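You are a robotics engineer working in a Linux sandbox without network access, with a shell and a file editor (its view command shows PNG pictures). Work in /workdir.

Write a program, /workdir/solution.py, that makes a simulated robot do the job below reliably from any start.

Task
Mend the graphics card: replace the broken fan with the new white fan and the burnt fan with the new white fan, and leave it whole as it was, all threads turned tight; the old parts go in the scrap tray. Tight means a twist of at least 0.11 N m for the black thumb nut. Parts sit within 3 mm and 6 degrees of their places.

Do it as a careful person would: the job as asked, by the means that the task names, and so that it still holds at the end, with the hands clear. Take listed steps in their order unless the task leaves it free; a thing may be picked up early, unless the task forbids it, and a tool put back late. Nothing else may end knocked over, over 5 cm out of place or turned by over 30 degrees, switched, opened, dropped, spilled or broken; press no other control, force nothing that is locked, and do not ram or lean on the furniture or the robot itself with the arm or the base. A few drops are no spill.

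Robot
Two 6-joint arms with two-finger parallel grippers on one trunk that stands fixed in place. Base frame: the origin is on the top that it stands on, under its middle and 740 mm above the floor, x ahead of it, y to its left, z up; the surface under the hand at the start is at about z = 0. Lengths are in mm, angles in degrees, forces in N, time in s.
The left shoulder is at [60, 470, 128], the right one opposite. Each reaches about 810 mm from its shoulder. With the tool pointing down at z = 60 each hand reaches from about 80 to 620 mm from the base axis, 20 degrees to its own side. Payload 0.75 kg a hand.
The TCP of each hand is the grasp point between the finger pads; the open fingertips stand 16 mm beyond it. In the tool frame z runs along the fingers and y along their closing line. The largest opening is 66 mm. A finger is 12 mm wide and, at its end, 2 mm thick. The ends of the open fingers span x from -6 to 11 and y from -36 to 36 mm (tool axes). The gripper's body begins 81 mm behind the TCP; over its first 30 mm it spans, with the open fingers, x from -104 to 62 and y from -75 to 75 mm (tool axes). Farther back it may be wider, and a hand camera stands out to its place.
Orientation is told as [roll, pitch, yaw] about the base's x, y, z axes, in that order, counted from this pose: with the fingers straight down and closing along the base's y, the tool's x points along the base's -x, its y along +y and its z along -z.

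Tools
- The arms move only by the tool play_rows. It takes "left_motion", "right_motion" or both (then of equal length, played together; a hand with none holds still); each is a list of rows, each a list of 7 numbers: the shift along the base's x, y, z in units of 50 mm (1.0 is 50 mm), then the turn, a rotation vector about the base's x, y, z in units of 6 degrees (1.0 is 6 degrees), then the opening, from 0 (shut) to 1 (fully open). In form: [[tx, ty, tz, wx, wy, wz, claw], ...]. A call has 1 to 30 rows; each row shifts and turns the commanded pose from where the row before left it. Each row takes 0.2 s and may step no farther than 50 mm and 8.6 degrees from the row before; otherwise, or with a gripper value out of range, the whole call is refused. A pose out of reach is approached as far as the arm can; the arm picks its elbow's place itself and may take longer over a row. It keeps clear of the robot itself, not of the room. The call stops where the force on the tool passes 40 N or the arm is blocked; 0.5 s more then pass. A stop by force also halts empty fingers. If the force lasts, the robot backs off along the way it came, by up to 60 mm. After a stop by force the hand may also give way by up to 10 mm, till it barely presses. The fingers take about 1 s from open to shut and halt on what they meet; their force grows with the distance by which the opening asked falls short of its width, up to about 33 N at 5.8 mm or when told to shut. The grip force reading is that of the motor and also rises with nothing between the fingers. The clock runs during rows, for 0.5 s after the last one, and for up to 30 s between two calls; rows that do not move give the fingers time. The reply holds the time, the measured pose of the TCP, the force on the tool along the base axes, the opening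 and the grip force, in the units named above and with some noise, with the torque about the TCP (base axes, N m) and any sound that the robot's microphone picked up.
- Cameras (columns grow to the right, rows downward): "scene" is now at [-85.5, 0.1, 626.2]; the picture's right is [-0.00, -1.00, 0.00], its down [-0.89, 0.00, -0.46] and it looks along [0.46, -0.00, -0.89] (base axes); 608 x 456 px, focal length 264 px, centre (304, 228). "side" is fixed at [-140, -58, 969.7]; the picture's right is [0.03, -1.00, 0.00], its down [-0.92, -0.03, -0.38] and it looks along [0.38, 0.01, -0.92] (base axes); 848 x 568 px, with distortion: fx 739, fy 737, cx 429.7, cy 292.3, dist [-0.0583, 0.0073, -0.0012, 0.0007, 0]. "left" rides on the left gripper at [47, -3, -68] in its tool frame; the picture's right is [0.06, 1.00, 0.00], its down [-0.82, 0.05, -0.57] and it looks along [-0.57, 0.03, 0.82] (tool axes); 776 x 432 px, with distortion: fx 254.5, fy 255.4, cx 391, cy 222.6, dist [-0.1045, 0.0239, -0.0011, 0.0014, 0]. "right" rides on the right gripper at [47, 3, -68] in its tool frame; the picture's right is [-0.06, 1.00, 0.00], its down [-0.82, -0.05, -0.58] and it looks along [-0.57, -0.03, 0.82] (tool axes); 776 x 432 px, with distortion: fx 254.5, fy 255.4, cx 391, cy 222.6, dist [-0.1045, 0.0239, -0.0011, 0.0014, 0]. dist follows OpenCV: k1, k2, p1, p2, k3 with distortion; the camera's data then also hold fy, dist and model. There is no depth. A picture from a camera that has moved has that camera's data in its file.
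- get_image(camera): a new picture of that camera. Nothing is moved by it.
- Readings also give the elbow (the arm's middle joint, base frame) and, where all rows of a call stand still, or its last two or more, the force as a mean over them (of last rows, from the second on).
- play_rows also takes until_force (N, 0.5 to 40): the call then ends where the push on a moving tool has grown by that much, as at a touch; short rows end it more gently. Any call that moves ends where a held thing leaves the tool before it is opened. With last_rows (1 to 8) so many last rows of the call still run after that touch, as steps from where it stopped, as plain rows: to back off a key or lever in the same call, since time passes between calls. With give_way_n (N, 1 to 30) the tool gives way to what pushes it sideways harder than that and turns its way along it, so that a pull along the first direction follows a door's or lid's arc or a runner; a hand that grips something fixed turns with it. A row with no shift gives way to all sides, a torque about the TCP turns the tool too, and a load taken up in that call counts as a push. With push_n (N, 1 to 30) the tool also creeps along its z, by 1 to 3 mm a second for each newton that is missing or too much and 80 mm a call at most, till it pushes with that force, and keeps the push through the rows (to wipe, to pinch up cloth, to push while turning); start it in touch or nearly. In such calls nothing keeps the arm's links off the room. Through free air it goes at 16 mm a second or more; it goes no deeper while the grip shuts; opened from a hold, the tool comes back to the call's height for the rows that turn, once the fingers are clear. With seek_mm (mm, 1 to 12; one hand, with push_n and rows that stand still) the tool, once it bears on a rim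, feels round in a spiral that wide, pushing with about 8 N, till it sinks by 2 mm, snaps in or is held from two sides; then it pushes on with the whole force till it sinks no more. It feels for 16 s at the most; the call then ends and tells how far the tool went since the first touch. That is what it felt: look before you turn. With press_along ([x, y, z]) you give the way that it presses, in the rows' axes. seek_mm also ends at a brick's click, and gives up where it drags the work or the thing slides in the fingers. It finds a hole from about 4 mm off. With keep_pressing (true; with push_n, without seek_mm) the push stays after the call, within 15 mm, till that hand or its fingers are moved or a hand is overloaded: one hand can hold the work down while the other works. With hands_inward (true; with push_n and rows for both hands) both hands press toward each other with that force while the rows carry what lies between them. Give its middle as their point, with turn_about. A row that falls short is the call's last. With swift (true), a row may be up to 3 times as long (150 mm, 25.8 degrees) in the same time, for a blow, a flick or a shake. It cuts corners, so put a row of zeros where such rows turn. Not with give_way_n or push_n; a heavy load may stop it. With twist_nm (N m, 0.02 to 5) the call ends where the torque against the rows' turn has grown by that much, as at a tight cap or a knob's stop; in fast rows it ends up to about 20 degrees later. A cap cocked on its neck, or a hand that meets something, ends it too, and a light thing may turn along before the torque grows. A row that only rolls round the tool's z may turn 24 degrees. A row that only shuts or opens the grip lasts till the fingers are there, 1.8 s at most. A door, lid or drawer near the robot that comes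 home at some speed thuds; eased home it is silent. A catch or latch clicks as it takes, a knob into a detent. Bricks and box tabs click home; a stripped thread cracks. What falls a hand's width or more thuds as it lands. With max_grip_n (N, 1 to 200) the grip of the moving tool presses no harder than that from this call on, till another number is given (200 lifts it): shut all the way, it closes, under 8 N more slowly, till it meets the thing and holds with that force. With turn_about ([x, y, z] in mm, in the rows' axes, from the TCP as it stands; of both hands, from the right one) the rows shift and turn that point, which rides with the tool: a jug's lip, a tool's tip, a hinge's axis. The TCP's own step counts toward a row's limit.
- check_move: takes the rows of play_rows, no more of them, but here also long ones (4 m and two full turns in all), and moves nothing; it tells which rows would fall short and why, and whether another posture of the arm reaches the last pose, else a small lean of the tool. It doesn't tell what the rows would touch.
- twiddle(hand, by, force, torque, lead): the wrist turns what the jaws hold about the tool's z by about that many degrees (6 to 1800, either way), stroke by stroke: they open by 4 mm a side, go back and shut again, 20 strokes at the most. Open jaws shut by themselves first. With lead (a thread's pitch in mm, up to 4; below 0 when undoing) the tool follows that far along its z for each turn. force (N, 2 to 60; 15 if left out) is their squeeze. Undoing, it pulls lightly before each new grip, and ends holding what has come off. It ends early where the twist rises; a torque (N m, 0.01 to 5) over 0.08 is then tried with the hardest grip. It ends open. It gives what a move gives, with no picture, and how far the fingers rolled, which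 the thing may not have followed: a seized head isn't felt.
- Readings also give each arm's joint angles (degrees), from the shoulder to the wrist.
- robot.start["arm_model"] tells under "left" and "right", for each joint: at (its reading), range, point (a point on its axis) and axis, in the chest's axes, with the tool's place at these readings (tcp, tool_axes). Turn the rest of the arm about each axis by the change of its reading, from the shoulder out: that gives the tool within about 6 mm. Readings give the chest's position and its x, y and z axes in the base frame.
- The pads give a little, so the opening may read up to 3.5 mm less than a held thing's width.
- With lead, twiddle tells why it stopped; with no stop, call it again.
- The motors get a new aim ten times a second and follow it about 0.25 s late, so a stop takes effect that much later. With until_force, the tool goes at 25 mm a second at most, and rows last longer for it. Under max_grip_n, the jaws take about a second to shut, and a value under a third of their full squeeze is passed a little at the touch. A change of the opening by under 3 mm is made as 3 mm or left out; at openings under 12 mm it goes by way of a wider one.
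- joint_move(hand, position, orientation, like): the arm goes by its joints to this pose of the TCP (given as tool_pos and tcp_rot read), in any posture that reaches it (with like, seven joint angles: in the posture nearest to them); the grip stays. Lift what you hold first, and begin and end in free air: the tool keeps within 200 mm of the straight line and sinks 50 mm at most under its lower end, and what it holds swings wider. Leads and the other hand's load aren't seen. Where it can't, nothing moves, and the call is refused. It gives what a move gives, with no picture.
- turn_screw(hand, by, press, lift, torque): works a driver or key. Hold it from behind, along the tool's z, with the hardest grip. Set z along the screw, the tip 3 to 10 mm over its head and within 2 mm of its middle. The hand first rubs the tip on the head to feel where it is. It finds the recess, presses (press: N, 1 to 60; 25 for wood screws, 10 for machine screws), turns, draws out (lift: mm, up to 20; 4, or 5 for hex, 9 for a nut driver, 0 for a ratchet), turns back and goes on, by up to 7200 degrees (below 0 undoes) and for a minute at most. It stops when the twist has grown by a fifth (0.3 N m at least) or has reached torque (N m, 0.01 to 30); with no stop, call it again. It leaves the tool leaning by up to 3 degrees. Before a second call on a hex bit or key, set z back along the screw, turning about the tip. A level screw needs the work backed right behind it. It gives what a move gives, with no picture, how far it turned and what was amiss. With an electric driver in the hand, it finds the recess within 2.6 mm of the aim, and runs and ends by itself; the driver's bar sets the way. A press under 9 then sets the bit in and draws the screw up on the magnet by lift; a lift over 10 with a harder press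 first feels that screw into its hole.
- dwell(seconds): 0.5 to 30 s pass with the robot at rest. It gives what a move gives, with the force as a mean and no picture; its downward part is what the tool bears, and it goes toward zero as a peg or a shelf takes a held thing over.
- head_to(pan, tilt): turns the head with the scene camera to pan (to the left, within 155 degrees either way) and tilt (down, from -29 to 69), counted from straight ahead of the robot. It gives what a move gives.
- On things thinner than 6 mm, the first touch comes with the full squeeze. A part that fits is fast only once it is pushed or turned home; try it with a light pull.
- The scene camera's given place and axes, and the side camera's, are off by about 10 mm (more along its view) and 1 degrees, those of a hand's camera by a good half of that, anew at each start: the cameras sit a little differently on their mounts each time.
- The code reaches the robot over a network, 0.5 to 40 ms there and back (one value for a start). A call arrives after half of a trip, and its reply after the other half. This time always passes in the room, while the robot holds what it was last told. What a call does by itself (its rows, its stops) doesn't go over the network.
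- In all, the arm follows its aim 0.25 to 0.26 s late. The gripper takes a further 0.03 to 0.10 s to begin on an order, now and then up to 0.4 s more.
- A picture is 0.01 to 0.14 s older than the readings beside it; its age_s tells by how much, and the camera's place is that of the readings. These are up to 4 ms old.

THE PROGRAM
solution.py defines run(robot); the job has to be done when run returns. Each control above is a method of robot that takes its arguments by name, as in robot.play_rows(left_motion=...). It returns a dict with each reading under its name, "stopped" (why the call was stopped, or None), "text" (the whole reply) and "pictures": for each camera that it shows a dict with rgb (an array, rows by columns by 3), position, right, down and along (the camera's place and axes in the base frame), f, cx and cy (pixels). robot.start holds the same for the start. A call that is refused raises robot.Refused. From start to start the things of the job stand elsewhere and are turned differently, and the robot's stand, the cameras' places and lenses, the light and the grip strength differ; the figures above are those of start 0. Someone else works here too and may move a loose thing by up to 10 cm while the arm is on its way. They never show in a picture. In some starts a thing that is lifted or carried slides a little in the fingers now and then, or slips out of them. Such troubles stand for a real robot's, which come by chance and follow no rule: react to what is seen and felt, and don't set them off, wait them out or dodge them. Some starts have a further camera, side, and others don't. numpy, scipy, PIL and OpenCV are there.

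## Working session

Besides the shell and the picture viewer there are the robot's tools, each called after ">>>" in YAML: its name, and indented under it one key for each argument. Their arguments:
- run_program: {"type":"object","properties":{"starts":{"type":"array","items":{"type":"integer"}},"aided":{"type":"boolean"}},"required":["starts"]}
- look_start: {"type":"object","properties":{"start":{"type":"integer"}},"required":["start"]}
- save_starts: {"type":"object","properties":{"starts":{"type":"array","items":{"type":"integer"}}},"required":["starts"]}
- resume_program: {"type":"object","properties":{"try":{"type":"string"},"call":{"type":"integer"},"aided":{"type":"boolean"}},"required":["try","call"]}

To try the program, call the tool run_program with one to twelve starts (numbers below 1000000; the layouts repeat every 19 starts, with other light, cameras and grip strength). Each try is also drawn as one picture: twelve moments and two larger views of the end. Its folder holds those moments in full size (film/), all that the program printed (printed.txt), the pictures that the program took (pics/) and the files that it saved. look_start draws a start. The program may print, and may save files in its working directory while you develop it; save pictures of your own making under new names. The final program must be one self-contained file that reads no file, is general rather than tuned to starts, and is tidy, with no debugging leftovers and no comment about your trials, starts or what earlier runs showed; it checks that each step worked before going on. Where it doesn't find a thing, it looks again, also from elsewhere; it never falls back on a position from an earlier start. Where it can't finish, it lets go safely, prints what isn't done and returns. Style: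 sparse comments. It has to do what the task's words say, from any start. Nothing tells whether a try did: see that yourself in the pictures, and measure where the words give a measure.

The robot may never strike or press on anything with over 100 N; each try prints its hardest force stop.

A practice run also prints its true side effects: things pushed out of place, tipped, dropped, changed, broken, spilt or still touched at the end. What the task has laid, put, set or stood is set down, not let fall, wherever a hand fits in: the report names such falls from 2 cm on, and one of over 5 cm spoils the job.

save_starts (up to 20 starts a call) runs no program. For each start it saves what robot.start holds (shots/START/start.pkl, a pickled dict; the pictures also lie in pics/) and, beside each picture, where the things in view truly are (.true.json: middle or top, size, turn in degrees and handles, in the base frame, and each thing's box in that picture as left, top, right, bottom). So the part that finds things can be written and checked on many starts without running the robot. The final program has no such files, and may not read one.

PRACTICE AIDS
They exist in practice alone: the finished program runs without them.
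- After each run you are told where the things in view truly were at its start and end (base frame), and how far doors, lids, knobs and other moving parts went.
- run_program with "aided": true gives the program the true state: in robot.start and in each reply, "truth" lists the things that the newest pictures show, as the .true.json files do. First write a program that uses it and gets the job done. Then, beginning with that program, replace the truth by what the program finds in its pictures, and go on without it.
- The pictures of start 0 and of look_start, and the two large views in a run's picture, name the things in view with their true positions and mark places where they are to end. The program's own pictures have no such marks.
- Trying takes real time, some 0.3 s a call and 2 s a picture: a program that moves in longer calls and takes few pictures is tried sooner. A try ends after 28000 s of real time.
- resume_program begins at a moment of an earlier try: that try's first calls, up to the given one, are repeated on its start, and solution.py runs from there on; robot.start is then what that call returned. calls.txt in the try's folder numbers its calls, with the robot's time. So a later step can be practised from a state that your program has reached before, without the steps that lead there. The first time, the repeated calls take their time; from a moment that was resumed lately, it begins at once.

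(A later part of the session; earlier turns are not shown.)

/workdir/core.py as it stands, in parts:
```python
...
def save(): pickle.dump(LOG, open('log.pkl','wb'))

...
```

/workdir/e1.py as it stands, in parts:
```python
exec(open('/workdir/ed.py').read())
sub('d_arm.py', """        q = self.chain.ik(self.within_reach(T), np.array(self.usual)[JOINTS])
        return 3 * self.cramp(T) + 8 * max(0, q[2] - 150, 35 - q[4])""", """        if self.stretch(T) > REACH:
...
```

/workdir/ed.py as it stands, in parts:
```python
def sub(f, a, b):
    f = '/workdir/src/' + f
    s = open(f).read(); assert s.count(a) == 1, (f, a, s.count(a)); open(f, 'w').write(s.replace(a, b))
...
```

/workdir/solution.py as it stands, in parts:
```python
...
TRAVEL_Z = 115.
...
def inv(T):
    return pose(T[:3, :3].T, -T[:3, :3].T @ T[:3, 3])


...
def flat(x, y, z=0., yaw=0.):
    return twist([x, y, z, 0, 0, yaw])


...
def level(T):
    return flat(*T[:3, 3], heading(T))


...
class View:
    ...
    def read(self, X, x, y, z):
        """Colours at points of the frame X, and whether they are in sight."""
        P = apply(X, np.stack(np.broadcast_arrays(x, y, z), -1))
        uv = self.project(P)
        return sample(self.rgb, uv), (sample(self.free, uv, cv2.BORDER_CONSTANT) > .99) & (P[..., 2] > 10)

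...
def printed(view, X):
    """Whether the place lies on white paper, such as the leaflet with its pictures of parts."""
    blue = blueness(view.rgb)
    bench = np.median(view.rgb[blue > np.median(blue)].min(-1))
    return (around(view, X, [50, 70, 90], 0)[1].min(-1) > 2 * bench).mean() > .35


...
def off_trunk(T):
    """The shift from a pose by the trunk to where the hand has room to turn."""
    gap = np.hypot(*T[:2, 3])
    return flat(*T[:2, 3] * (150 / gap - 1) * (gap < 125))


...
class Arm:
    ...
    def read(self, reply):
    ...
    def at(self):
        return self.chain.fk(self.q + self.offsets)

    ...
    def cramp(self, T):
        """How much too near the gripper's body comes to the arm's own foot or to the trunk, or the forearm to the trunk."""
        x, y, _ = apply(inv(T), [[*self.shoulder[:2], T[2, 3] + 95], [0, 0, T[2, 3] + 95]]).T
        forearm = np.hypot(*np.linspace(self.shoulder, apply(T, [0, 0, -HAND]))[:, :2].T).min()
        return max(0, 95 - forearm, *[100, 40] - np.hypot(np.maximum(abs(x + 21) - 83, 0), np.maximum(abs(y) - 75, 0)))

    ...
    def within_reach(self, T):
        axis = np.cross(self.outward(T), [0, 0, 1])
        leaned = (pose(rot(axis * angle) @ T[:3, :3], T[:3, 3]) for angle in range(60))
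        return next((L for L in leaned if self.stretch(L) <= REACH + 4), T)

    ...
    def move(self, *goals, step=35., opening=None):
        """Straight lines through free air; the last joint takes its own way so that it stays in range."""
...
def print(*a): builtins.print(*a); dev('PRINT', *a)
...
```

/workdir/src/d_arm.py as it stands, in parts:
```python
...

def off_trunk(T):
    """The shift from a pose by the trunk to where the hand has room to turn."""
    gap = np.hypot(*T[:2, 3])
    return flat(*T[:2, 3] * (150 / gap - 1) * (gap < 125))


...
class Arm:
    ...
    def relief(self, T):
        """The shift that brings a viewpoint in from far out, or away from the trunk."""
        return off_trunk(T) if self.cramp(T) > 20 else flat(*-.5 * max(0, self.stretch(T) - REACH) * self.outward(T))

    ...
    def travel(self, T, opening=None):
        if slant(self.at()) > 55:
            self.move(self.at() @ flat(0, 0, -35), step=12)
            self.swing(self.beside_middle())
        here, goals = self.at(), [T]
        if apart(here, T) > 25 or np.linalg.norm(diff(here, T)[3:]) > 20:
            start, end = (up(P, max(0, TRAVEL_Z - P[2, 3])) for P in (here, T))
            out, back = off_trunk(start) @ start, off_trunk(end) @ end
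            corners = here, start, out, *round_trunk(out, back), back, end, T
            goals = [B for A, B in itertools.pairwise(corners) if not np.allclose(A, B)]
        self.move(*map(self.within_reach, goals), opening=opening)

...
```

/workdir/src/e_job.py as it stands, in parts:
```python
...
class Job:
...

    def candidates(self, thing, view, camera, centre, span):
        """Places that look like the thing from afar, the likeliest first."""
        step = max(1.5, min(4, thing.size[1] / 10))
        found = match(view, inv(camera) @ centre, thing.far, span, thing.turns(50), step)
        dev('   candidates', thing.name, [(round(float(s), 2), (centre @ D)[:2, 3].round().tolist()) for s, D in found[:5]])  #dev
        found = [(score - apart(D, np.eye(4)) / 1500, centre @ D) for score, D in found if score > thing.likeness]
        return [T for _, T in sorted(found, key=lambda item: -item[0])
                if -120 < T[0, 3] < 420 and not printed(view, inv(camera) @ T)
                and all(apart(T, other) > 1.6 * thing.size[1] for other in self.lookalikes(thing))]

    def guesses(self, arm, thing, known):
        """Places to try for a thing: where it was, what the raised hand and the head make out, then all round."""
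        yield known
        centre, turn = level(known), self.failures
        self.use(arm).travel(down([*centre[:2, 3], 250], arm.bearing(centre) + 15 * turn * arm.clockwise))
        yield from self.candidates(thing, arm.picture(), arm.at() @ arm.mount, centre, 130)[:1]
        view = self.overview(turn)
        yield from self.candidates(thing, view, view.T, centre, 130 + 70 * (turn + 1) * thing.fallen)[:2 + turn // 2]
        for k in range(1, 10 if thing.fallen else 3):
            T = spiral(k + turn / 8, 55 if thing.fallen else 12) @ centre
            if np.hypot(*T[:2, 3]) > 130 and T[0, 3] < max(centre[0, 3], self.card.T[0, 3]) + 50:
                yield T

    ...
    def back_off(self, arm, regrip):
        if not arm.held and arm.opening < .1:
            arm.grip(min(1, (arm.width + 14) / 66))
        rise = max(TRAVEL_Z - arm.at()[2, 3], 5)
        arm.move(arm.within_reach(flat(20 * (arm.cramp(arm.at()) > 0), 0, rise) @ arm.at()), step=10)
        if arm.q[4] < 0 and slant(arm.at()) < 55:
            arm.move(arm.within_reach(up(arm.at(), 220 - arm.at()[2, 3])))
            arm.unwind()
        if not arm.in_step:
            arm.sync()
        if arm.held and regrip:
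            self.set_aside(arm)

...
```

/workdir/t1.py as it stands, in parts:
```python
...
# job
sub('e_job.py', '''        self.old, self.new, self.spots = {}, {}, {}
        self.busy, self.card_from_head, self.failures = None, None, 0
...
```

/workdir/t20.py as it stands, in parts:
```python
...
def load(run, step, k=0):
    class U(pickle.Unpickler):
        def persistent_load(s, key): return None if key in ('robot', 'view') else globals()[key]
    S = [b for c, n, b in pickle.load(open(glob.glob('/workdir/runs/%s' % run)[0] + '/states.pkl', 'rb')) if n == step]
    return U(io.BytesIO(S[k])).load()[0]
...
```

```bash
cd /workdir && for d in runs/102* runs/103*; do echo == $d; grep -E 'STATE|STAGED|PRINT|FELL|FORCE|plan|NOT SEEN|candidates|TEXT' $d/dev.txt | cut -c1-200; done
```

```text
== runs/102_start234
STATE /workdir/runs/100_start234/states.pkl 539 put_on_nut
   plan 23 right yaw -120 pitch 9 [-1. -2.]
STAGED (-25, -85) 9 [-25. -80.]
   plan 0 right yaw 180 pitch 0 [0. 0.]
   NOT SEEN    look #2 right thumb nut [] []
   candidates thumb nut [(0.96, [-24.0, -87.0]), (0.1, [-60.0, -217.0]), (0.09, [-60.0, -130.0]), (0.09, [-60.0, -167.0]), (0.09, [-59.0, -261.0])]
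   candidates thumb nut [(0.25, [-60.0, -340.0]), (0.23, [-60.0, -263.0]), (0.23, [-62.0, -313.0]), (0.22, [-62.0, -287.0]), (0.21, [-62.0, -236.0])]
   NOT SEEN    look #5 right thumb nut [] []
   NOT SEEN    look #6 right thumb nut [] []
PRINT trial: the thumb nut is not to be seen
   plan 0 right yaw 180 pitch 0 [0. 0.]
   NOT SEEN    look #7 right thumb nut [] []
   candidates thumb nut [(0.91, [-24.0, -87.0]), (0.09, [-60.0, -132.0]), (0.08, [-57.0, -236.0]), (0.08, [-57.0, -302.0]), (0.08, [-58.0, -212.0])]
   candidates thumb nut [(0.22, [-62.0, -274.0]), (0.22, [-63.0, -256.0]), (0.22, [-61.0, -335.0]), (0.2, [-64.0, -154.0]), (0.2, [-63.0, -113.0])]
   NOT SEEN    look #10 right thumb nut [] []
   NOT SEEN    look #11 right thumb nut [] []
PRINT trial: the thumb nut is not to be seen
   plan 0 right yaw 180 pitch 0 [0. 0.]
   NOT SEEN    look #12 right thumb nut [] []
   candidates thumb nut [(0.85, [-24.0, -87.0]), (0.09, [-59.0, -127.0]), (0.08, [-60.0, -177.0]), (0.08, [-58.0, -153.0]), (0.07, [-59.0, -206.0])]
   candidates thumb nut [(0.2, [-58.0, -342.0]), (0.2, [-60.0, -216.0]), (0.19, [-60.0, -104.0]), (0.19, [-59.0, -299.0]), (0.19, [-61.0, -135.0])]
   NOT SEEN    look #15 right thumb nut [] []
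   NOT SEEN    look #16 right thumb nut [] []
PRINT trial: the thumb nut is not to be seen
   plan 0 right yaw 180 pitch 0 [0. 0.]
   NOT SEEN    look #17 right thumb nut [] []
   candidates thumb nut [(0.82, [-24.0, -87.0]), (0.09, [-60.0, -200.0]), (0.08, [-58.0, -169.0]), (0.08, [-58.0, -118.0]), (0.08, [-58.0, -99.0])]
   candidates thumb nut [(0.25, [-61.0, -350.0]), (0.24, [-61.0, -185.0]), (0.23, [-62.0, -262.0]), (0.23, [-62.0, -236.0]), (0.22, [-63.0, -116.0])]
   NOT SEEN    look #20 right thumb nut [] []
   NOT SEEN    look #21 right thumb nut [] []
PRINT trial: the thumb nut is not to be seen
   plan 0 right yaw 180 pitch 0 [0. 0.]
   NOT SEEN    look #22 right thumb nut [] []
   candidates thumb nut [(0.76, [-22.0, -87.0]), (0.09, [-60.0, -193.0]), (0.09, [-60.0, -226.0]), (0.09, [-58.0, -160.0]), (0.09, [-58.0, -116.0])]
   candidates thumb nut [(0.26, [-62.0, -313.0]), (0.24, [-60.0, -348.0]), (0.23, [-60.0, -269.0]), (0.22, [-62.0, -236.0]), (0.21, [-62.0, -199.0])]
   NOT SEEN    look #25 right thumb nut [] []
   NOT SEEN    look #26 right thumb nut [] []
PRINT trial: the thumb nut is not to be seen
   plan 0 right yaw 180 pitch 0 [0. 0.]
   NOT SEEN    look #27 right thumb nut [] []
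   candidates thumb nut [(0.73, [-22.0, -87.0]), (0.09, [-58.0, -352.0]), (0.09, [-60.0, -187.0]), (0.08, [-58.0, -220.0]), (0.08, [-56.0, -110.0])]
   candidates thumb nut [(0.23, [-63.0, -324.0]), (0.23, [-61.0, -281.0]), (0.21, [-64.0, -119.0]), (0.2, [-61.0, -246.0]), (0.2, [-64.0, -161.0])]
   NOT SEEN    look #30 right thumb nut [] []
   NOT SEEN    look #31 right thumb nut [] []
PRINT trial: the thumb nut is not to be seen
   plan 0 right yaw 180 pitch 0 [0. 0.]
   NOT SEEN    look #32 right thumb nut [] []
   candidates thumb nut [(0.68, [-22.0, -87.0]), (0.1, [-60.0, -177.0]), (0.08, [-57.0, -122.0]), (0.08, [-59.0, -209.0]), (0.08, [-57.0, -142.0])]
   candidates thumb nut [(0.2, [-59.0, -328.0]), (0.2, [-61.0, -101.0]), (0.19, [-61.0, -136.0]), (0.19, [-59.0, -301.0]), (0.19, [-60.0, -217.0])]
   NOT SEEN    look #35 right thumb nut [] []
   NOT SEEN    look #36 right thumb nut [] []
PRINT trial: the thumb nut is not to be seen
   plan 0 right yaw 180 pitch 0 [0. 0.]
   NOT SEEN    look #37 right thumb nut [] []
   candidates thumb nut [(0.66, [-22.0, -87.0]), (0.09, [-58.0, -118.0]), (0.09, [-60.0, -168.0]), (0.09, [-59.0, -339.0]), (0.08, [-60.0, -296.0])]
   candidates thumb nut [(0.24, [-62.0, -345.0]), (0.23, [-60.0, -319.0]), (0.22, [-62.0, -240.0]), (0.22, [-60.0, -286.0]), (0.21, [-62.0, -205.0])]
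   NOT SEEN    look #40 right thumb nut [] []
   NOT SEEN    look #41 right thumb nut [] []
PRINT trial: the thumb nut is not to be seen
PRINT RESULT (-25, -85) False failures 7 time 126
== runs/103_start233
STATE /workdir/runs/100_start233/states.pkl 392 put_on_nut
   plan 27 left yaw 60 pitch 12 [2. 3.]
STAGED (30, 80) 12 [29. 80.]
   plan 0 left yaw 0 pitch 0 [0. 0.]
   NOT SEEN    look #2 left thumb nut [] []
   candidates thumb nut [(0.85, [33.0, 89.0]), (0.55, [154.0, 121.0]), (0.51, [184.0, 118.0]), (0.36, [124.0, 134.0]), (0.35, [136.0, 91.0])]
   plan 24 left yaw 150 pitch 9 [-2.  1.]
PRINT RESULT (30, 80) True failures 0 time 44
   plan 18 left yaw 105 pitch 3 [-0.  1.]
STAGED (-20, 95) 3 [-18.  96.]
   plan 0 left yaw 0 pitch 0 [0. 0.]
   NOT SEEN    look #11 left thumb nut [] []
   candidates thumb nut [(0.84, [-15.0, 104.0]), (0.61, [151.0, 118.0]), (0.55, [181.0, 115.0]), (0.36, [120.0, 131.0]), (0.35, [133.0, 88.0])]
   candidates thumb nut [(0.96, [-2.0, 93.0]), (0.69, [151.0, 89.0]), (0.27, [136.0, 190.0]), (0.25, [193.0, 95.0]), (0.19, [146.0, 328.0])]
   plan 15 left yaw -165 pitch 0 [0. 0.]
PRINT RESULT (-20, 95) True failures 0 time 64
   plan 15 left yaw -90 pitch 15 [-0. -4.]
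STAGED (50, 330) 15 [ 49. 333.]
   plan 0 left yaw 0 pitch 0 [0. 0.]
   NOT SEEN    look #22 left thumb nut [] []
   candidates thumb nut [(0.6, [151.0, 118.0]), (0.55, [182.0, 113.0]), (0.37, [123.0, 130.0]), (0.37, [135.0, 86.0]), (0.28, [128.0, 198.0])]
   candidates thumb nut [(1.15, [53.0, 324.0]), (0.69, [151.0, 89.0]), (0.26, [136.0, 190.0]), (0.25, [193.0, 95.0]), (0.19, [146.0, 328.0])]
   plan 18 left yaw 0 pitch 18 [5. 0.]
PRINT RESULT (50, 330) True failures 0 time 44
   plan 34 left yaw 105 pitch 18 [-1.  4.]
STAGED (0, 75) 18 [ 1. 71.]
   FELL SHORT [ 0.54  1.36 -4.21  0.2   3.59  1.34]
   plan 0 left yaw 0 pitch 0 [0. 0.]
   NOT SEEN    look #32 left thumb nut [] []
   candidates thumb nut [(0.84, [6.0, 78.0]), (0.61, [152.0, 116.0]), (0.52, [184.0, 112.0]), (0.38, [121.0, 128.0]), (0.37, [135.0, 85.0])]
   candidates thumb nut [(0.82, [19.0, 71.0]), (0.68, [151.0, 88.0]), (0.26, [136.0, 190.0]), (0.25, [193.0, 95.0]), (0.19, [146.0, 328.0])]
   NOT SEEN    look #35 left thumb nut [] []
   NOT SEEN    look #36 left thumb nut [] []
PRINT put_on_nut: the thumb nut is not to be seen
   plan 0 left yaw 0 pitch 0 [0. 0.]
   NOT SEEN    look #37 left thumb nut [] []
   candidates thumb nut [(0.81, [6.0, 78.0]), (0.57, [151.0, 115.0]), (0.51, [182.0, 112.0]), (0.38, [133.0, 85.0]), (0.37, [121.0, 128.0])]
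   candidates thumb nut [(0.82, [21.0, 72.0]), (0.67, [153.0, 91.0]), (0.24, [184.0, 100.0]), (0.17, [-60.0, 119.0]), (0.16, [193.0, 182.0])]
   NOT SEEN    look #40 left thumb nut [] []
   NOT SEEN    look #41 left thumb nut [] []
PRINT put_on_nut: the thumb nut is not to be seen
   plan 0 left yaw 0 pitch 0 [0. 0.]
   NOT SEEN    look #42 left thumb nut [] []
   candidates thumb nut [(0.82, [6.0, 78.0]), (0.57, [182.0, 110.0]), (0.52, [151.0, 115.0]), (0.41, [132.0, 85.0]), (0.36, [123.0, 128.0])]
   candidates thumb nut [(0.74, [150.0, 88.0]), (0.55, [18.0, 71.0]), (0.31, [181.0, 97.0]), (0.22, [152.0, 178.0]), (0.19, [134.0, 215.0])]
   NOT SEEN    look #45 left thumb nut [] []
   NOT SEEN    look #46 left thumb nut [] []
PRINT put_on_nut: the thumb nut is not to be seen
   plan 0 left yaw 0 pitch 0 [0. 0.]
   NOT SEEN    look #47 left thumb nut [] []
   candidates thumb nut [(0.76, [7.0, 78.0]), (0.55, [181.0, 113.0]), (0.54, [151.0, 115.0]), (0.36, [132.0, 85.0]), (0.34, [134.0, 196.0])]
   candidates thumb nut [(0.81, [18.0, 71.0]), (0.69, [151.0, 89.0]), (0.28, [184.0, 98.0]), (0.21, [174.0, 182.0]), (0.19, [-64.0, 203.0])]
   NOT SEEN    look #50 left thumb nut [] []
   NOT SEEN    look #51 left thumb nut [] []
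PRINT put_on_nut: the thumb nut is not to be seen
   NOT SEEN    look #52 left thumb nut OVER0.5 [] []
   NOT SEEN    look #52 left thumb nut OVER1 [] []
   NOT SEEN    look #52 left thumb nut [] []
   candidates thumb nut [(0.81, [7.0, 78.0]), (0.62, [151.0, 115.0]), (0.59, [181.0, 113.0]), (0.38, [132.0, 86.0]), (0.35, [123.0, 127.0])]
   candidates thumb nut [(1.12, [100.0, -222.0]), (1.0, [502.0, 631.0]), (0.98, [520.0, 248.0]), (0.78, [19.0, 70.0]), (0.7, [187.0, -268.0])]
   NOT SEEN    look #55 left thumb nut OVER0.5 [] []
   NOT SEEN    look #55 left thumb nut OVER1 [] []
   NOT SEEN    look #55 left thumb nut [] []
   NOT SEEN    look #56 left thumb nut OVER0.5 [] []
   NOT SEEN    look #56 left thumb nut OVER1 [] []
   NOT SEEN    look #56 left thumb nut [] []
   NOT SEEN    look #57 left thumb nut OVER0.5 [] []
   NOT SEEN    look #57 left thumb nut OVER1 [] []
   NOT SEEN    look #57 left thumb nut [] []
   NOT SEEN    look #58 left thumb nut OVER0.5 [] []
   NOT SEEN    look #58 left thumb nut OVER1 [] []
   NOT SEEN    look #58 left thumb nut [] []
   NOT SEEN    look #59 left thumb nut OVER0.5 [] []
   NOT SEEN    look #59 left thumb nut OVER1 [] []
   NOT SEEN    look #59 left thumb nut [] []
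   NOT SEEN    look #60 left thumb nut OVER0.5 [] []
   NOT SEEN    look #60 left thumb nut OVER1 [] []
   NOT SEEN    look #60 left thumb nut [] []
   NOT SEEN    look #61 left thumb nut OVER0.5 [] []
   NOT SEEN    look #61 left thumb nut OVER1 [] []
   NOT SEEN    look #61 left thumb nut [] []
PRINT put_on_nut: the thumb nut is not to be seen
   NOT SEEN    look #62 left thumb nut OVER0.5 [] []
   NOT SEEN    look #62 left thumb nut OVER1 [] []
   NOT SEEN    look #62 left thumb nut [] []
   candidates thumb nut [(0.76, [7.0, 78.0]), (0.64, [181.0, 112.0]), (0.63, [150.0, 115.0]), (0.39, [132.0, 86.0]), (0.35, [123.0, 127.0])]
   candidates thumb nut [(1.15, [100.0, -217.0]), (1.12, [497.0, 730.0]), (1.04, [520.0, 247.0]), (0.91, [503.0, 628.0]), (0.76, [21.0, 72.0])]
   NOT SEEN    look #65 left thumb nut OVER0.5 [] []
   NOT SEEN    look #65 left thumb nut OVER1 [] []
   NOT SEEN    look #65 left thumb nut [] []
   NOT SEEN    look #66 left thumb nut OVER0.5 [] []
   NOT SEEN    look #66 left thumb nut OVER1 [] []
   NOT SEEN    look #66 left thumb nut [] []
   NOT SEEN    look #67 left thumb nut OVER0.5 [] []
   NOT SEEN    look #67 left thumb nut OVER1 [] []
   NOT SEEN    look #67 left thumb nut [] []
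   NOT SEEN    look #68 left thumb nut OVER0.5 [(0.67, [66.0, 7.0, 66.0, 90.0])] [(31, 0.44, 1.2), (29, 0.41, 1.7)]
   NOT SEEN    look #68 left thumb nut OVER1 [(0.67, [66.0, 7.0, 66.0, 90.0])] [(24, 0.37, 1.1), (23, 0.36, 1.2)]
   NOT SEEN    look #68 left thumb nut [(0.67, [66.0, 7.0, 66.0, 90.0])] [(22, 0.35, 1.2), (22, 0.35, 1.2)]
   NOT SEEN    look #69 left thumb nut OVER0.5 [] []
   NOT SEEN    look #69 left thumb nut OVER1 [] []
   NOT SEEN    look #69 left thumb nut [] []
   NOT SEEN    look #70 left thumb nut OVER0.5 [] []
   NOT SEEN    look #70 left thumb nut OVER1 [] []
   NOT SEEN    look #70 left thumb nut [] []
   NOT SEEN    look #71 left thumb nut OVER0.5 [] []
   NOT SEEN    look #71 left thumb nut OVER1 [] []
   NOT SEEN    look #71 left thumb nut [] []
PRINT put_on_nut: the thumb nut is not to be seen
   NOT SEEN    look #72 left thumb nut OVER0.5 [] []
   NOT SEEN    look #72 left thumb nut OVER1 [] []
   NOT SEEN    look #72 left thumb nut [] []
   candidates thumb nut [(0.7, [9.0, 78.0]), (0.58, [151.0, 116.0]), (0.46, [151.0, 71.0]), (0.41, [133.0, 88.0]), (0.34, [123.0, 127.0])]
   candidates thumb nut [(1.12, [99.0, -224.0]), (1.01, [496.0, 635.0]), (0.98, [517.0, 248.0]), (0.84, [16.0, 65.0]), (0.73, [150.0, 86.0])]
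   NOT SEEN    look #75 left thumb nut OVER0.5 [] []
   NOT SEEN    look #75 left thumb nut OVER1 [] []
   NOT SEEN    look #75 left thumb nut [] []
   NOT SEEN    look #76 left thumb nut OVER0.5 [] []
   NOT SEEN    look #76 left thumb nut OVER1 [] []
   NOT SEEN    look #76 left thumb nut [] []
   plan 34 left yaw 105 pitch 18 [-1.  4.]
   plan 34 left yaw 105 pitch 18 [-1.  4.]
   plan 34 left yaw 105 pitch 18 [-1.  4.]
   plan 34 left yaw 105 pitch 18 [-1.  4.]
   FELL SHORT [-0.54  0.97  1.34 -1.46 -3.93  1.19]
PRINT put_on_nut: the hand does not get to its place
   FELL SHORT [ 0.05  0.02  0.41 -2.4  -4.72  5.38]
   plan 41 left yaw 60 pitch 18 [2. 4.]
   plan 41 left yaw 60 pitch 18 [2. 4.]
   plan 41 left yaw 60 pitch 18 [2. 4.]
   plan 41 left yaw 60 pitch 18 [2. 4.]
PRINT put_on_nut: the hand does not get to its place
   FELL SHORT [-3.66 -8.7  -7.72 -4.91 13.11  1.96]
PRINT RESULT (0, 75) False failures 7 time 219
   FELL SHORT [ -87.55  -29.65  -12.19  -13.14   57.86 -139.05]
PRINT leave: the arm falls far short of its aim
   FELL SHORT [-3.64 -8.74 -7.74 -3.62 13.58  1.08]
   FELL SHORT [ -87.73  -29.5   -11.97  -10.11   57.21 -141.51]
PRINT leave: the arm falls far short of its aim
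```

```bash
cd /workdir && cat > t24.py <<'E'
import pickle, os
os.chdir('/tmp')
exec(open('/workdir/solution.py').read())
L = pickle.load(open('/workdir/runs/102_start234/log.pkl', 'rb'))
e = L[3]; e['pic']['rgb'] = cv2.imdecode(e['pic']['rgb'], 1); v = View(e['pic'])
builtins.print('printed?', printed(v, inv(e['at'] @ e['M']) @ flat(-24, -87)))
E
python3 t24.py
python3 - <<'E'
from ed import *
sub('e_job.py', '''    def candidates(self, thing, view, camera, centre, span):
''', '''    def candidates(self, thing, view, camera, centre, span, slack=0.):
''')
sub('e_job.py', '''for score, D in found if score > thing.likeness]''', '''for score, D in found if score > thing.likeness - slack]''')
sub('e_job.py', '''                if -120 < T[0, 3] < 420 and not printed(view, inv(camera) @ T)
''', '''                if -120 < T[0, 3] < 420 and not (T[0, 3] > 150 and printed(view, inv(camera) @ T))
''')
sub('e_job.py', '''        centre, turn = level(known), self.failures
''', '''        centre, turn, slack = level(known), self.failures, .05 * min(3, self.failures + 1)
''')
sub('e_job.py', '''arm.at() @ arm.mount, centre, 130)[:1]''', '''arm.at() @ arm.mount, centre, 130, slack)[:1]''')
sub('e_job.py', '''130 + 70 * (turn + 1) * thing.fallen)[:2 + turn // 2]''', '''130 + 70 * (turn + 1) * thing.fallen, slack)[:2 + turn // 2]''')
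sub('e_job.py', '''        rise = max(TRAVEL_Z - arm.at()[2, 3], 5)
        arm.move(arm.within_reach(flat(20 * (arm.cramp(arm.at()) > 0), 0, rise) @ arm.at()), step=10)
''', '''        here = off_trunk(arm.at()) @ arm.at()
        arm.move(arm.within_reach(flat(20 * (arm.cramp(here) > 0), 0, max(TRAVEL_Z - here[2, 3], 5)) @ here), step=10)
''')
E
sed -i 's/^PLACES = .*/PLACES = {234: [(-25, -85), (40, -80), (45, -325), (-45, -130), (85, -20), (-40, -290), (0, -80)],/; s/^          233: .*/          233: [(60, 70), (-40, 180), (90, 30), (-10, 320), (0, 82)]}/' exp_m.py && python3 build.py exp_m.py
```

```text
printed? True
```

>>> resume_program:
  try: "100_start234"
  call: 539
  aided: true

```text
start 234: the program ran to its end; ended at 1180 s after 361 calls; force stops 0; side effects: none; picture: runs/104_start234/film.png
truly, at the start (base frame, mm): clamped graphics card middle [222.0, -61.0, 36.0], turned -78.0 degrees; white fan middle [208.0, 263.0, 10.0], turned -97.0 degrees; white fan middle [222.0, -61.0, 54.0], turned -78.0 degrees; white fan middle [197.0, 179.0, 10.0], turned -97.0 degrees; red shroud middle [222.0, -61.0, 59.0], turned -78.0 degrees; black thumb nut middle [202.0, 35.0, 72.0], turned -78.0 degrees; black thumb nut middle [242.0, -158.0, 72.0], turned -78.0 degrees; broken fan middle [210.0, -5.0, 54.0], turned -78.0 degrees; burnt fan middle [234.0, -118.0, 54.0], turned -78.0 degrees; vga scrap top [238.0, -354.0, 4.0], turned -69.0 degrees; graphics card leaflet middle [488.0, 14.0, 133.0], turned -98.0 degrees; scrap tray middle [238.0, -354.0, 14.0], turned -69.0 degrees; spares tray middle [203.0, 221.0, 6.0], turned -97.0 degrees; yellow cloth middle [293.0, -687.0, 18.0], its own corners [[178.0, -702.0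, 2.0], [280.0, -682.0, 1.0], [345.0, -609.0, 6.0], [255.0, -739.0, 2.0]], 22% lying open
truly, at the end (base frame, mm): clamped graphics card middle [222.0, -61.0, 36.0], turned -78.0 degrees; white fan middle [210.0, -5.0, 54.0], turned -78.0 degrees; white fan middle [222.0, -61.0, 54.0], turned -78.0 degrees; white fan middle [234.0, -118.0, 54.0], turned -78.0 degrees; red shroud middle [222.0, -61.0, 59.0], turned -78.0 degrees; black thumb nut middle [201.0, 36.0, 72.0], turned -16.0 degrees; black thumb nut middle [89.0, -12.0, 9.0], turned -84.0 degrees; broken fan middle [226.0, -316.0, 10.0], turned -69.0 degrees; burnt fan middle [254.0, -389.0, 10.0], turned -70.0 degrees; vga scrap top [239.0, -354.0, 4.0], turned -69.0 degrees; orange staff t-shirt middle [327.0, 597.0, 48.0], its own corners (two of the hem, then the upper outer ends) [[336.0, 503.0, 8.0], [308.0, 607.0, 6.0], [457.0, 517.0, 16.0], [268.0, 528.0, 5.0]], the middle of its top edge [360.0, 708.0, 8.0], 12% lying open; scrap tray middle [239.0, -354.0, 14.0], turned -69.0 degrees; wash basket middle [350.0, 605.0, 35.0], turned -90.0 degrees; yellow cloth middle [293.0, -687.0, 18.0], its own corners [[178.0, -702.0, 2.0], [280.0, -682.0, 1.0], [345.0, -609.0, 6.0], [255.0, -739.0, 2.0]], 22% lying open; spares tray middle [203.0, 221.0, 6.0], turned -97.0 degrees
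RESULT (-25, -85) True failures 0 time 58
RESULT (40, -80) True failures 0 time 46
RESULT (45, -325) True failures 0 time 42
trial: the thumb nut is not to be seen
trial: the thumb nut is not to be seen
RESULT (-45, -130) True failures 2 time 80
trial: the thumb nut is not to be seen
trial: the thumb nut is not to be seen
trial: the thumb nut is not to be seen
trial: the thumb nut is not to be seen
trial: the thumb nut is not to be seen
trial: the thumb nut is not to be seen
trial: the thumb nut is not to be seen
trial: the thumb nut is not to be seen
RESULT (85, -20) False failures 7 time 126
```

>>> resume_program:
  try: "100_start233"
  call: 392
  aided: true

```text
start 233: the program ran to its end; ended at 768 s after 195 calls; force stops 0; side effects: none; picture: runs/105_start233/film.png
truly, at the start (base frame, mm): clamped graphics card middle [158.0, -24.0, 36.0], turned -96.0 degrees; white fan middle [194.0, 311.0, 10.0], turned -96.0 degrees; white fan middle [158.0, -24.0, 54.0], turned -96.0 degrees; white fan middle [203.0, 227.0, 10.0], turned 165.0 degrees; red shroud middle [158.0, -24.0, 59.0], turned -96.0 degrees; black thumb nut middle [168.0, 75.0, 72.0], turned -96.0 degrees; black thumb nut middle [148.0, -122.0, 72.0], turned -96.0 degrees; broken fan middle [164.0, 34.0, 54.0], turned -96.0 degrees; burnt fan middle [152.0, -82.0, 54.0], turned -96.0 degrees; vga scrap top [192.0, -297.0, 4.0], turned -113.0 degrees; graphics card leaflet middle [427.0, 120.0, 133.0], turned -108.0 degrees; scrap tray middle [192.0, -297.0, 14.0], turned -113.0 degrees; spares tray middle [190.0, 269.0, 6.0], turned -96.0 degrees
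truly, at the end (base frame, mm): clamped graphics card middle [158.0, -24.0, 36.0], turned -96.0 degrees; white fan middle [161.0, 34.0, 57.0], turned -95.0 degrees; white fan middle [158.0, -24.0, 54.0], turned -96.0 degrees; white fan middle [152.0, -82.0, 54.0], turned -97.0 degrees; red shroud middle [244.0, -36.0, 14.0], turned -99.0 degrees; black thumb nut middle [19.0, 106.0, 8.0], turned 60.0 degrees; black thumb nut middle [92.0, -224.0, 9.0], turned -3.0 degrees; broken fan middle [207.0, -267.0, 10.0], turned -113.0 degrees; burnt fan middle [176.0, -333.0, 10.0], turned -114.0 degrees; vga scrap top [192.0, -297.0, 4.0], turned -113.0 degrees; orange staff t-shirt middle [327.0, 647.0, 48.0], its own corners (two of the hem, then the upper outer ends) [[336.0, 553.0, 8.0], [308.0, 657.0, 6.0], [457.0, 567.0, 16.0], [268.0, 578.0, 5.0]], the middle of its top edge [360.0, 758.0, 8.0], 12% lying open; scrap tray middle [192.0, -297.0, 14.0], turned -113.0 degrees; yellow cloth middle [293.0, -637.0, 18.0], its own corners [[178.0, -652.0, 2.0], [280.0, -632.0, 1.0], [345.0, -559.0, 6.0], [255.0, -689.0, 2.0]], 22% lying open; wash basket middle [350.0, 655.0, 35.0], turned -90.0 degrees; spares tray middle [190.0, 269.0, 6.0], turned -96.0 degrees; graphics card leaflet middle [428.0, 120.0, 133.0], turned -108.0 degrees
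RESULT (60, 70) True failures 0 time 45
RESULT (-40, 180) True failures 0 time 43
stage: something lies under the thumb nut
stage: the thumb nut is not to be seen
stage: the thumb nut is not to be seen
stage: the thumb nut is not to be seen
stage: the thumb nut is not to be seen
stage: the thumb nut is not to be seen
stage: the thumb nut is not to be seen
stage: the thumb nut is not to be seen
```

```bash
cd /workdir && for d in runs/104* runs/105*; do echo == $d; grep -E 'STATE|STAGED|PRINT|FELL|FORCE|plan|candidates|TEXT' $d/dev.txt | cut -c1-130 | uniq | head -70; done
```

```text
== runs/104_start234
STATE /workdir/runs/100_start234/states.pkl 539 put_on_nut
   plan 23 right yaw -120 pitch 9 [-1. -2.]
STAGED (-25, -85) 9 [-26. -81.]
   plan 0 right yaw 180 pitch 0 [0. 0.]
   candidates thumb nut [(0.96, [-25.0, -88.0]), (0.1, [-62.0, -217.0]), (0.09, [-60.0, -123.0]), (0.09, [-60.0, -165.0]), (0.09, 
   plan 24 right yaw -30 pitch 9 [ 2. -1.]
   FORCE 760.7 [0.5, -9.2, 21.4]
PRINT RESULT (-25, -85) True failures 0 time 58
   plan 24 right yaw -60 pitch 9 [ 1. -2.]
STAGED (40, -80) 9 [ 40. -75.]
   plan 0 right yaw 180 pitch 0 [0. 0.]
   candidates thumb nut [(1.02, [42.0, -80.0]), (0.1, [-60.0, -217.0]), (0.09, [-61.0, -94.0]), (0.09, [-60.0, -121.0]), (0.09, [-
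   plan 25 right yaw 15 pitch 9 [2. 1.]
PRINT RESULT (40, -80) True failures 0 time 46
   plan 16 right yaw 90 pitch 15 [0. 4.]
STAGED (45, -325) 15 [  45. -321.]
   plan 0 right yaw 180 pitch 0 [0. 0.]
   candidates thumb nut [(0.1, [-60.0, -217.0]), (0.09, [-59.0, -95.0]), (0.09, [-59.0, -130.0]), (0.09, [-58.0, -264.0]), (0.08, 
   candidates thumb nut [(1.12, [48.0, -305.0]), (0.25, [-60.0, -348.0]), (0.24, [-62.0, -313.0]), (0.23, [-61.0, -280.0]), (0.23,
   plan 14 right yaw 180 pitch 12 [-3.  0.]
PRINT RESULT (45, -325) True failures 0 time 42
   plan 3 right yaw 135 pitch 0 [0. 0.]
STAGED (-45, -130) 0 [ -44. -129.]
   plan 0 right yaw 180 pitch 0 [0. 0.]
   candidates thumb nut [(0.76, [-44.0, -130.0]), (0.1, [-62.0, -217.0]), (0.08, [-59.0, -266.0]), (0.08, [-62.0, -166.0]), (0.08,
   candidates thumb nut [(0.96, [-40.0, -118.0]), (0.25, [-60.0, -340.0]), (0.23, [-61.0, -263.0]), (0.23, [-62.0, -313.0]), (0.21
   FELL SHORT [-0.58  2.91 -4.96  0.09  0.45 -1.32]
   FELL SHORT [-0.53  2.1  -4.79  0.06  0.07 -1.31]
PRINT trial: the thumb nut is not to be seen
   plan 0 right yaw 180 pitch 0 [0. 0.]
   candidates thumb nut [(0.74, [-44.0, -135.0]), (0.09, [-62.0, -94.0]), (0.08, [-61.0, -239.0]), (0.08, [-61.0, -281.0]), (0.08,
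   candidates thumb nut [(0.95, [-42.0, -115.0]), (0.22, [-61.0, -281.0]), (0.22, [-63.0, -246.0]), (0.21, [-61.0, -335.0]), (0.19
   FELL SHORT [-2.27  1.7  -3.66 -0.17  0.64 -2.61]
   FELL SHORT [-2.2   1.26 -3.59 -0.3   0.54 -2.58]
PRINT trial: the thumb nut is not to be seen
   plan 0 right yaw 180 pitch 0 [0. 0.]
   candidates thumb nut [(0.68, [-44.0, -137.0]), (0.08, [-62.0, -94.0]), (0.08, [-63.0, -184.0]), (0.07, [-63.0, -209.0]), (0.07,
   candidates thumb nut [(0.93, [-39.0, -120.0]), (0.22, [-60.0, -217.0]), (0.2, [-60.0, -333.0]), (0.2, [-60.0, -252.0]), (0.19, 
   plan 2 right yaw -150 pitch 0 [0. 0.]
PRINT RESULT (-45, -130) True failures 2 time 80
   plan 19 right yaw -15 pitch 9 [ 2. -1.]
STAGED (85, -20) 9 [ 86. -15.]
   plan 0 right yaw 180 pitch 0 [0. 0.]
   candidates thumb nut [(0.09, [-62.0, -214.0]), (0.09, [-61.0, -126.0]), (0.09, [-62.0, -94.0]), (0.09, [-60.0, -267.0]), (0.08,
   candidates thumb nut [(0.22, [-60.0, -251.0]), (0.2, [-62.0, -94.0]), (0.2, [-62.0, -164.0]), (0.2, [-60.0, -328.0]), (0.2, [-6
PRINT trial: the thumb nut is not to be seen
   plan 0 right yaw 180 pitch 0 [0. 0.]
   candidates thumb nut [(0.09, [-61.0, -129.0]), (0.08, [-61.0, -187.0]), (0.08, [-61.0, -94.0]), (0.08, [-59.0, -214.0]), (0.08,
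   candidates thumb nut [(0.21, [-63.0, -272.0]), (0.21, [-61.0, -333.0]), (0.2, [-62.0, -248.0]), (0.2, [-64.0, -110.0]), (0.2, [
PRINT trial: the thumb nut is not to be seen
   plan 0 right yaw 180 pitch 0 [0. 0.]
   candidates thumb nut [(0.08, [-60.0, -124.0]), (0.08, [-61.0, -176.0]), (0.08, [-61.0, -205.0]), (0.08, [-60.0, -158.0]), (0.08
   candidates thumb nut [(0.2, [-61.0, -152.0]), (0.19, [-60.0, -255.0]), (0.19, [-60.0, -104.0]), (0.19, [-60.0, -220.0]), (0.19,
PRINT trial: the thumb nut is not to be seen
   plan 0 right yaw 180 pitch 0 [0. 0.]
   candidates thumb nut [(0.09, [-62.0, -199.0]), (0.09, [-61.0, -159.0]), (0.08, [-61.0, -120.0]), (0.08, [-62.0, -234.0]), (0.08
   candidates thumb nut [(0.26, [-62.0, -345.0]), (0.23, [-60.0, -319.0]), (0.23, [-60.0, -277.0]), (0.21, [-61.0, -258.0]), (0.21
PRINT trial: the thumb nut is not to be seen
   plan 0 right yaw 180 pitch 0 [0. 0.]
   candidates thumb nut [(0.1, [-61.0, -194.0]), (0.09, [-61.0, -228.0]), (0.09, [-60.0, -130.0]), (0.08, [-60.0, -356.0]), (0.08,
   candidates thumb nut [(0.26, [-60.0, -312.0]), (0.26, [-60.0, -277.0]), (0.22, [-62.0, -208.0]), (0.22, [-62.0, -242.0]), (0.21
PRINT trial: the thumb nut is not to be seen
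   plan 0 right yaw 180 pitch 0 [0. 0.]
   candidates thumb nut [(0.08, [-61.0, -185.0]), (0.08, [-58.0, -151.0]), (0.08, [-60.0, -126.0]), (0.08, [-59.0, -354.0]), (0.07
   candidates thumb nut [(0.23, [-62.0, -275.0]), (0.23, [-62.0, -248.0]), (0.22, [-60.0, -328.0]), (0.21, [-62.0, -94.0]), (0.2, 
PRINT trial: the thumb nut is not to be seen
   plan 0 right yaw 180 pitch 0 [0. 0.]
   candidates thumb nut [(0.09, [-61.0, -178.0]), (0.08, [-60.0, -126.0]), (0.08, [-59.0, -154.0]), (0.07, [-61.0, -211.0]), (0.07
   candidates thumb nut [(0.21, [-58.0, -333.0]), (0.2, [-61.0, -120.0]), (0.2, [-60.0, -254.0]), (0.19, [-61.0, -103.0]), (0.19, 
PRINT trial: the thumb nut is not to be seen
== runs/105_start233
STATE /workdir/runs/100_start233/states.pkl 392 put_on_nut
   plan 20 left yaw 45 pitch 6 [1. 1.]
STAGED (60, 70) 6 [62. 67.]
   plan 0 left yaw 0 pitch 0 [0. 0.]
   FELL SHORT [-0.37 -0.25 -0.2  -0.17 -1.   -1.1 ]
   candidates thumb nut [(0.93, [64.0, 80.0]), (0.6, [181.0, 122.0]), (0.58, [151.0, 125.0]), (0.47, [129.0, 71.0]), (0.41, [168.0
   plan 16 left yaw 135 pitch 3 [-1.  1.]
PRINT RESULT (60, 70) True failures 0 time 45
   plan 0 left yaw -105 pitch 0 [0. 0.]
STAGED (-40, 180) 0 [-41. 182.]
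   plan 0 left yaw 0 pitch 0 [0. 0.]
   candidates thumb nut [(0.65, [-38.0, 183.0]), (0.59, [181.0, 115.0]), (0.58, [151.0, 119.0]), (0.38, [123.0, 131.0]), (0.36, [1
   candidates thumb nut [(0.99, [-29.0, 171.0]), (0.68, [151.0, 89.0]), (0.25, [193.0, 95.0]), (0.24, [136.0, 190.0]), (0.18, [-62
   plan 0 left yaw -15 pitch 0 [0. 0.]
PRINT RESULT (-40, 180) True failures 0 time 43
   FELL SHORT [-0.06 -0.55 -2.27  0.27  1.35 -0.01]
   plan 252 left yaw 165 pitch 18 [-4.  1.]
PRINT stage: something lies under the thumb nut
   candidates thumb nut [(1.21, [13.0, 114.0]), (0.56, [151.0, 118.0]), (0.53, [180.0, 112.0]), (0.34, [202.0, 122.0]), (0.29, [11
   plan 252 left yaw 165 pitch 18 [-4.  1.]
   FELL SHORT [ 0.36 14.83 -7.76 -0.55 -2.25 -3.64]
PRINT stage: the thumb nut is not to be seen
   candidates thumb nut [(1.18, [9.0, 109.0]), (0.6, [-37.0, 18.0]), (0.54, [167.0, 41.0]), (0.53, [-43.0, -27.0]), (0.48, [143.0,
   candidates thumb nut [(1.0, [25.0, 101.0]), (0.57, [163.0, 56.0]), (0.52, [160.0, 22.0]), (0.51, [41.0, 28.0]), (0.47, [153.0, 
   plan 252 left yaw 165 pitch 18 [-4.  1.]
   FELL SHORT [-0.27 15.32 -8.6  -0.57 -0.93 -2.23]
PRINT stage: the thumb nut is not to be seen
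   plan 252 left yaw 165 pitch 18 [-4.  1.]
   FELL SHORT [-0.01 15.04 -7.44 -0.78 -1.55 -1.94]
PRINT stage: the thumb nut is not to be seen
   plan 252 left yaw 165 pitch 18 [-4.  1.]
   FELL SHORT [ 0.33 12.95 -4.96 -0.58 -2.74 -1.53]
PRINT stage: the thumb nut is not to be seen
   plan 252 left yaw 165 pitch 18 [-4.  1.]
   FELL SHORT [-0.24 14.91 -7.7  -0.92 -1.34 -1.74]
PRINT stage: the thumb nut is not to be seen
   plan 252 left yaw 165 pitch 18 [-4.  1.]
   FELL SHORT [ 0.08 14.79 -7.46 -0.78 -1.57 -1.83]
PRINT stage: the thumb nut is not to be seen
   plan 252 left yaw 165 pitch 18 [-4.  1.]
   FELL SHORT [ 0.27 14.55 -7.34 -0.68 -1.82 -1.33]
PRINT stage: the thumb nut is not to be seen
```

```bash
cd /workdir && grep -n -B12 -A8 'something lies under' runs/105*/dev.txt | cut -c1-190; python3 - <<'E'
import pickle, cv2, numpy as np
from PIL import Image
L = pickle.load(open('runs/105_start233/log.pkl', 'rb'))
for i, e in enumerate(L):
    sh = [t for t in e['truth'] or [] if t['name'] == 'red shroud']
    if 15 < i < 26: print(i, e['call'], e.get('thing'), None if 'at' not in e else e['at'][:3, 3].round(), sh and sh[0].get('centre'))
ims = [cv2.resize(cv2.imdecode(e['pic']['rgb'], 1), (582, 324)) for e in L[19:25]]
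Image.fromarray(np.vstack([np.hstack(ims[:3]), np.hstack(ims[3:])])).save('/tmp/m105.png')
E
```

```text
46-   look #18 left graphics card [(0.74, [-2.0, 0.0, -0.0, 0.0])] [(103, 0.96, 0.1)] off [-0.7 -0.4 -0.   8.  -1.2  1.5] T [144.5 -33.   -0.  -96.6   0. ]
47-   inspect thumb nut [0] 42 1.0 [-1.65  0.19  1.96 -0.02  0.78 -0.  ]
48-   put thumb nut [ 0.98 -2.63  1.86 -0.47 -0.17 -0.34]
49-PRINT RESULT (-40, 180) True failures 0 time 43
50-STEP stage <<run_path>.Job object at 0x7fe6ebc1ff50> thumb nut (90, 30) t 664.4
51-   FELL SHORT [-0.06 -0.55 -2.27  0.27  1.35 -0.01]
52-   look #20 left thumb nut [(1.11, [1.0, 1.0, 0.0, 0.0])] [(55, 0.98, 0.3), (55, 0.98, 0.3)] off [-0.7 -0.2  0.4  8.1 -1.2  1.5] T [ 64.2 201.5   0.9 -74.3   0. ]
53-   plan 252 left yaw 165 pitch 18 [-4.  1.]
54-   look #21 left thumb nut [(1.33, [2.0, 0.0, 0.0, 0.0])] [(53, 0.95, 0.2), (53, 0.95, 0.2)] off [-0.7 -0.1  0.5  8.  -0.8  1.6] T [ 64.4 203.    0.6 -74.3   0. ]
55-   settle 1 [ 0.03 -0.79 -0.15  0.25 -0.07  0.1 ]
56-   settle 3 [ 0.02 -0.52  0.18  0.03  0.1   0.26]
57-   put thumb nut [ 0.42 -0.77 13.09 -0.88 -0.2  -0.21]
58:PRINT stage: something lies under the thumb nut
59-STEP stage <<run_path>.Job object at 0x7fe6ebc1ff50> thumb nut (90, 30) t 689.3
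60-   NOT SEEN    look #22 left thumb nut [] []
61-   candidates thumb nut [(1.21, [13.0, 114.0]), (0.56, [151.0, 118.0]), (0.53, [180.0, 112.0]), (0.34, [202.0, 122.0]), (0.29, [119.0, 131.0])]
62-   look #24 left thumb nut [(1.04, [-2.0, -2.0, 0.0, 0.0])] [(28, 0.74, 0.7), (25, 0.76, 0.9)] off [-0.7 -0.1  0.5  8.1 -0.8  1.6] T [ 12.4 114.6   0.4 -74.3   0. ]
63-   spot thumb nut left 47 [  0. 212.] 80
64-   plan 252 left yaw 165 pitch 18 [-4.  1.]
65-   FELL SHORT [ 0.36 14.83 -7.76 -0.55 -2.25 -3.64]
66-   NOT SEEN    look #25 left thumb nut [(0.0, [0.0, 0.0, 0.0, 0.0])] [(11, 0.69, 1.1), (0, 0.0, 2.9)]
16 482 thumb nut [-42. 186.  50.] [158.0, -23.0, 59.0]
17 491 graphics card [146. -25. 145.] [158.0, -23.0, 59.0]
18 493 graphics card [151.  27. 117.] [158.0, -23.0, 59.0]
19 496 None [ 65. 199.  63.] [158.0, -23.0, 59.0]
20 506 thumb nut [ 66. 194. 111.] [158.0, -23.0, 59.0]
21 508 thumb nut [ 63. 200.  55.] [158.0, -23.0, 59.0]
22 521 None [ 65. 196. 114.] [244.0, -36.0, 14.0]
23 523 None [ 65. 201. 249.] [244.0, -36.0, 14.0]
24 525 thumb nut [ 20. 149. 115.] [244.0, -36.0, 14.0]
25 528 None [ 18. 149. 112.] [244.0, -36.0, 14.0]
```

View /tmp/m105.png

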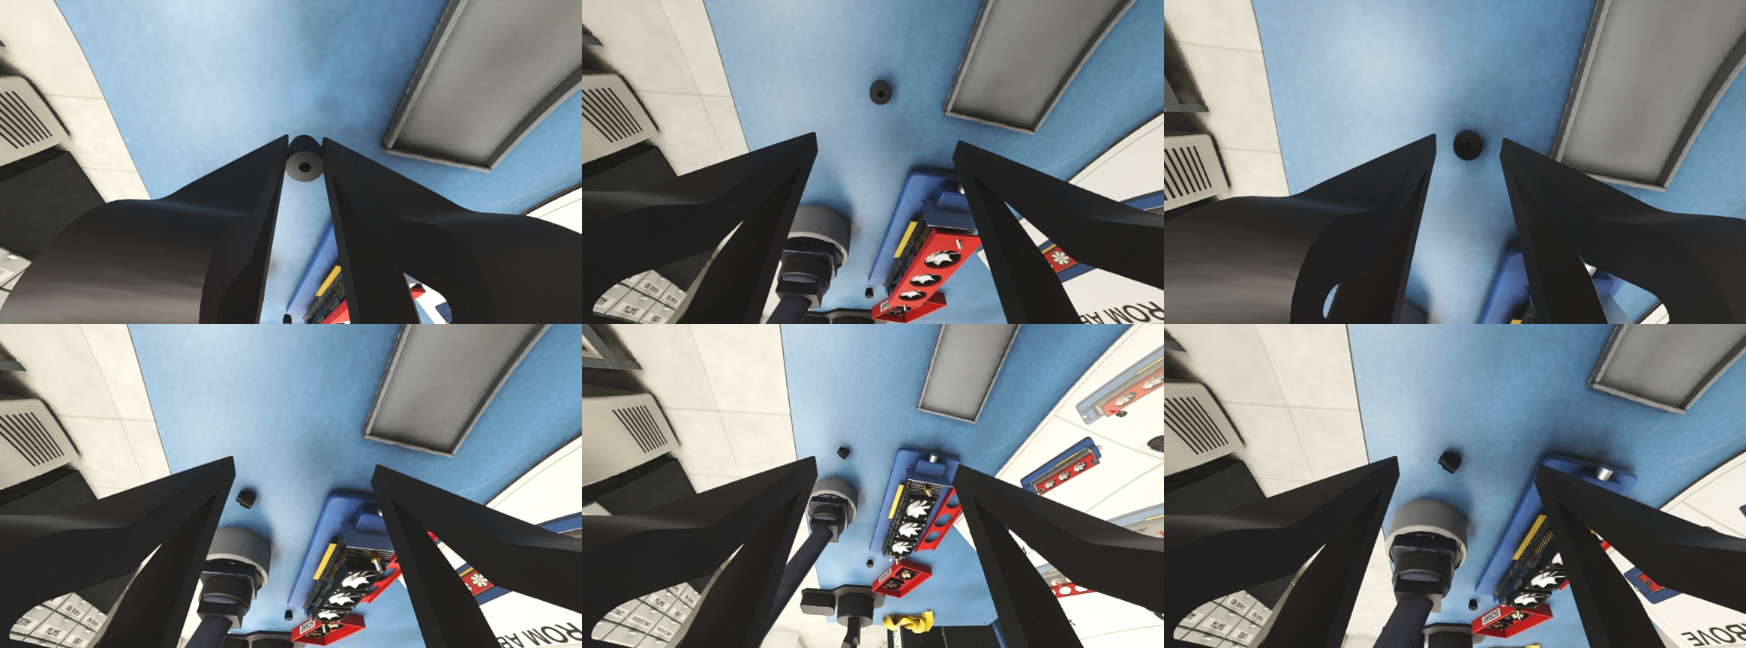

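```bash
cd /workdir && python3 - <<'E'
from ed import *
sub('e_job.py', '''        here = off_trunk(arm.at()) @ arm.at()
        arm.move(arm.within_reach(flat(20 * (arm.cramp(here) > 0), 0, max(TRAVEL_Z - here[2, 3], 5)) @ here), step=10)
''', '''        rise = max(TRAVEL_Z - arm.at()[2, 3], 5)
        arm.move(arm.within_reach(flat(20 * (arm.cramp(arm.at()) > 0), 0, rise) @ arm.at()), step=10)
''')
sub('d_arm.py', '''def off_trunk(T):
    """The shift from a pose by the trunk to where the hand has room to turn."""
    gap = np.hypot(*T[:2, 3])
    return flat(*T[:2, 3] * (150 / gap - 1) * (gap < 125))
''', '''def off_trunk(T, within):
    """The shift from a pose that near to the trunk to where the hand has room to turn."""
    gap = np.hypot(*T[:2, 3])
    return flat(*T[:2, 3] * (150 / gap - 1) * (gap < within))
''')
sub('d_arm.py', 'return off_trunk(T) if self.cramp(T) > 20 else', 'return off_trunk(T, 150) if self.cramp(T) > 20 else')
sub('d_arm.py', 'out, back = off_trunk(start) @ start, off_trunk(end) @ end', 'out, back = (off_trunk(P, 125) @ P for P in (start, end))')
E
sed -i 's/^PLACES = .*/PLACES = {234: [(-45, -130), (-40, -290), (70, -110), (-20, -110), (0, -85)],/; s/^          233: .*/          233: [(-40, 130), (-10, 320), (40, 105), (-45, 250), (0, 95)]}/' exp_m.py && python3 build.py exp_m.py
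```

```text
(no output)
```

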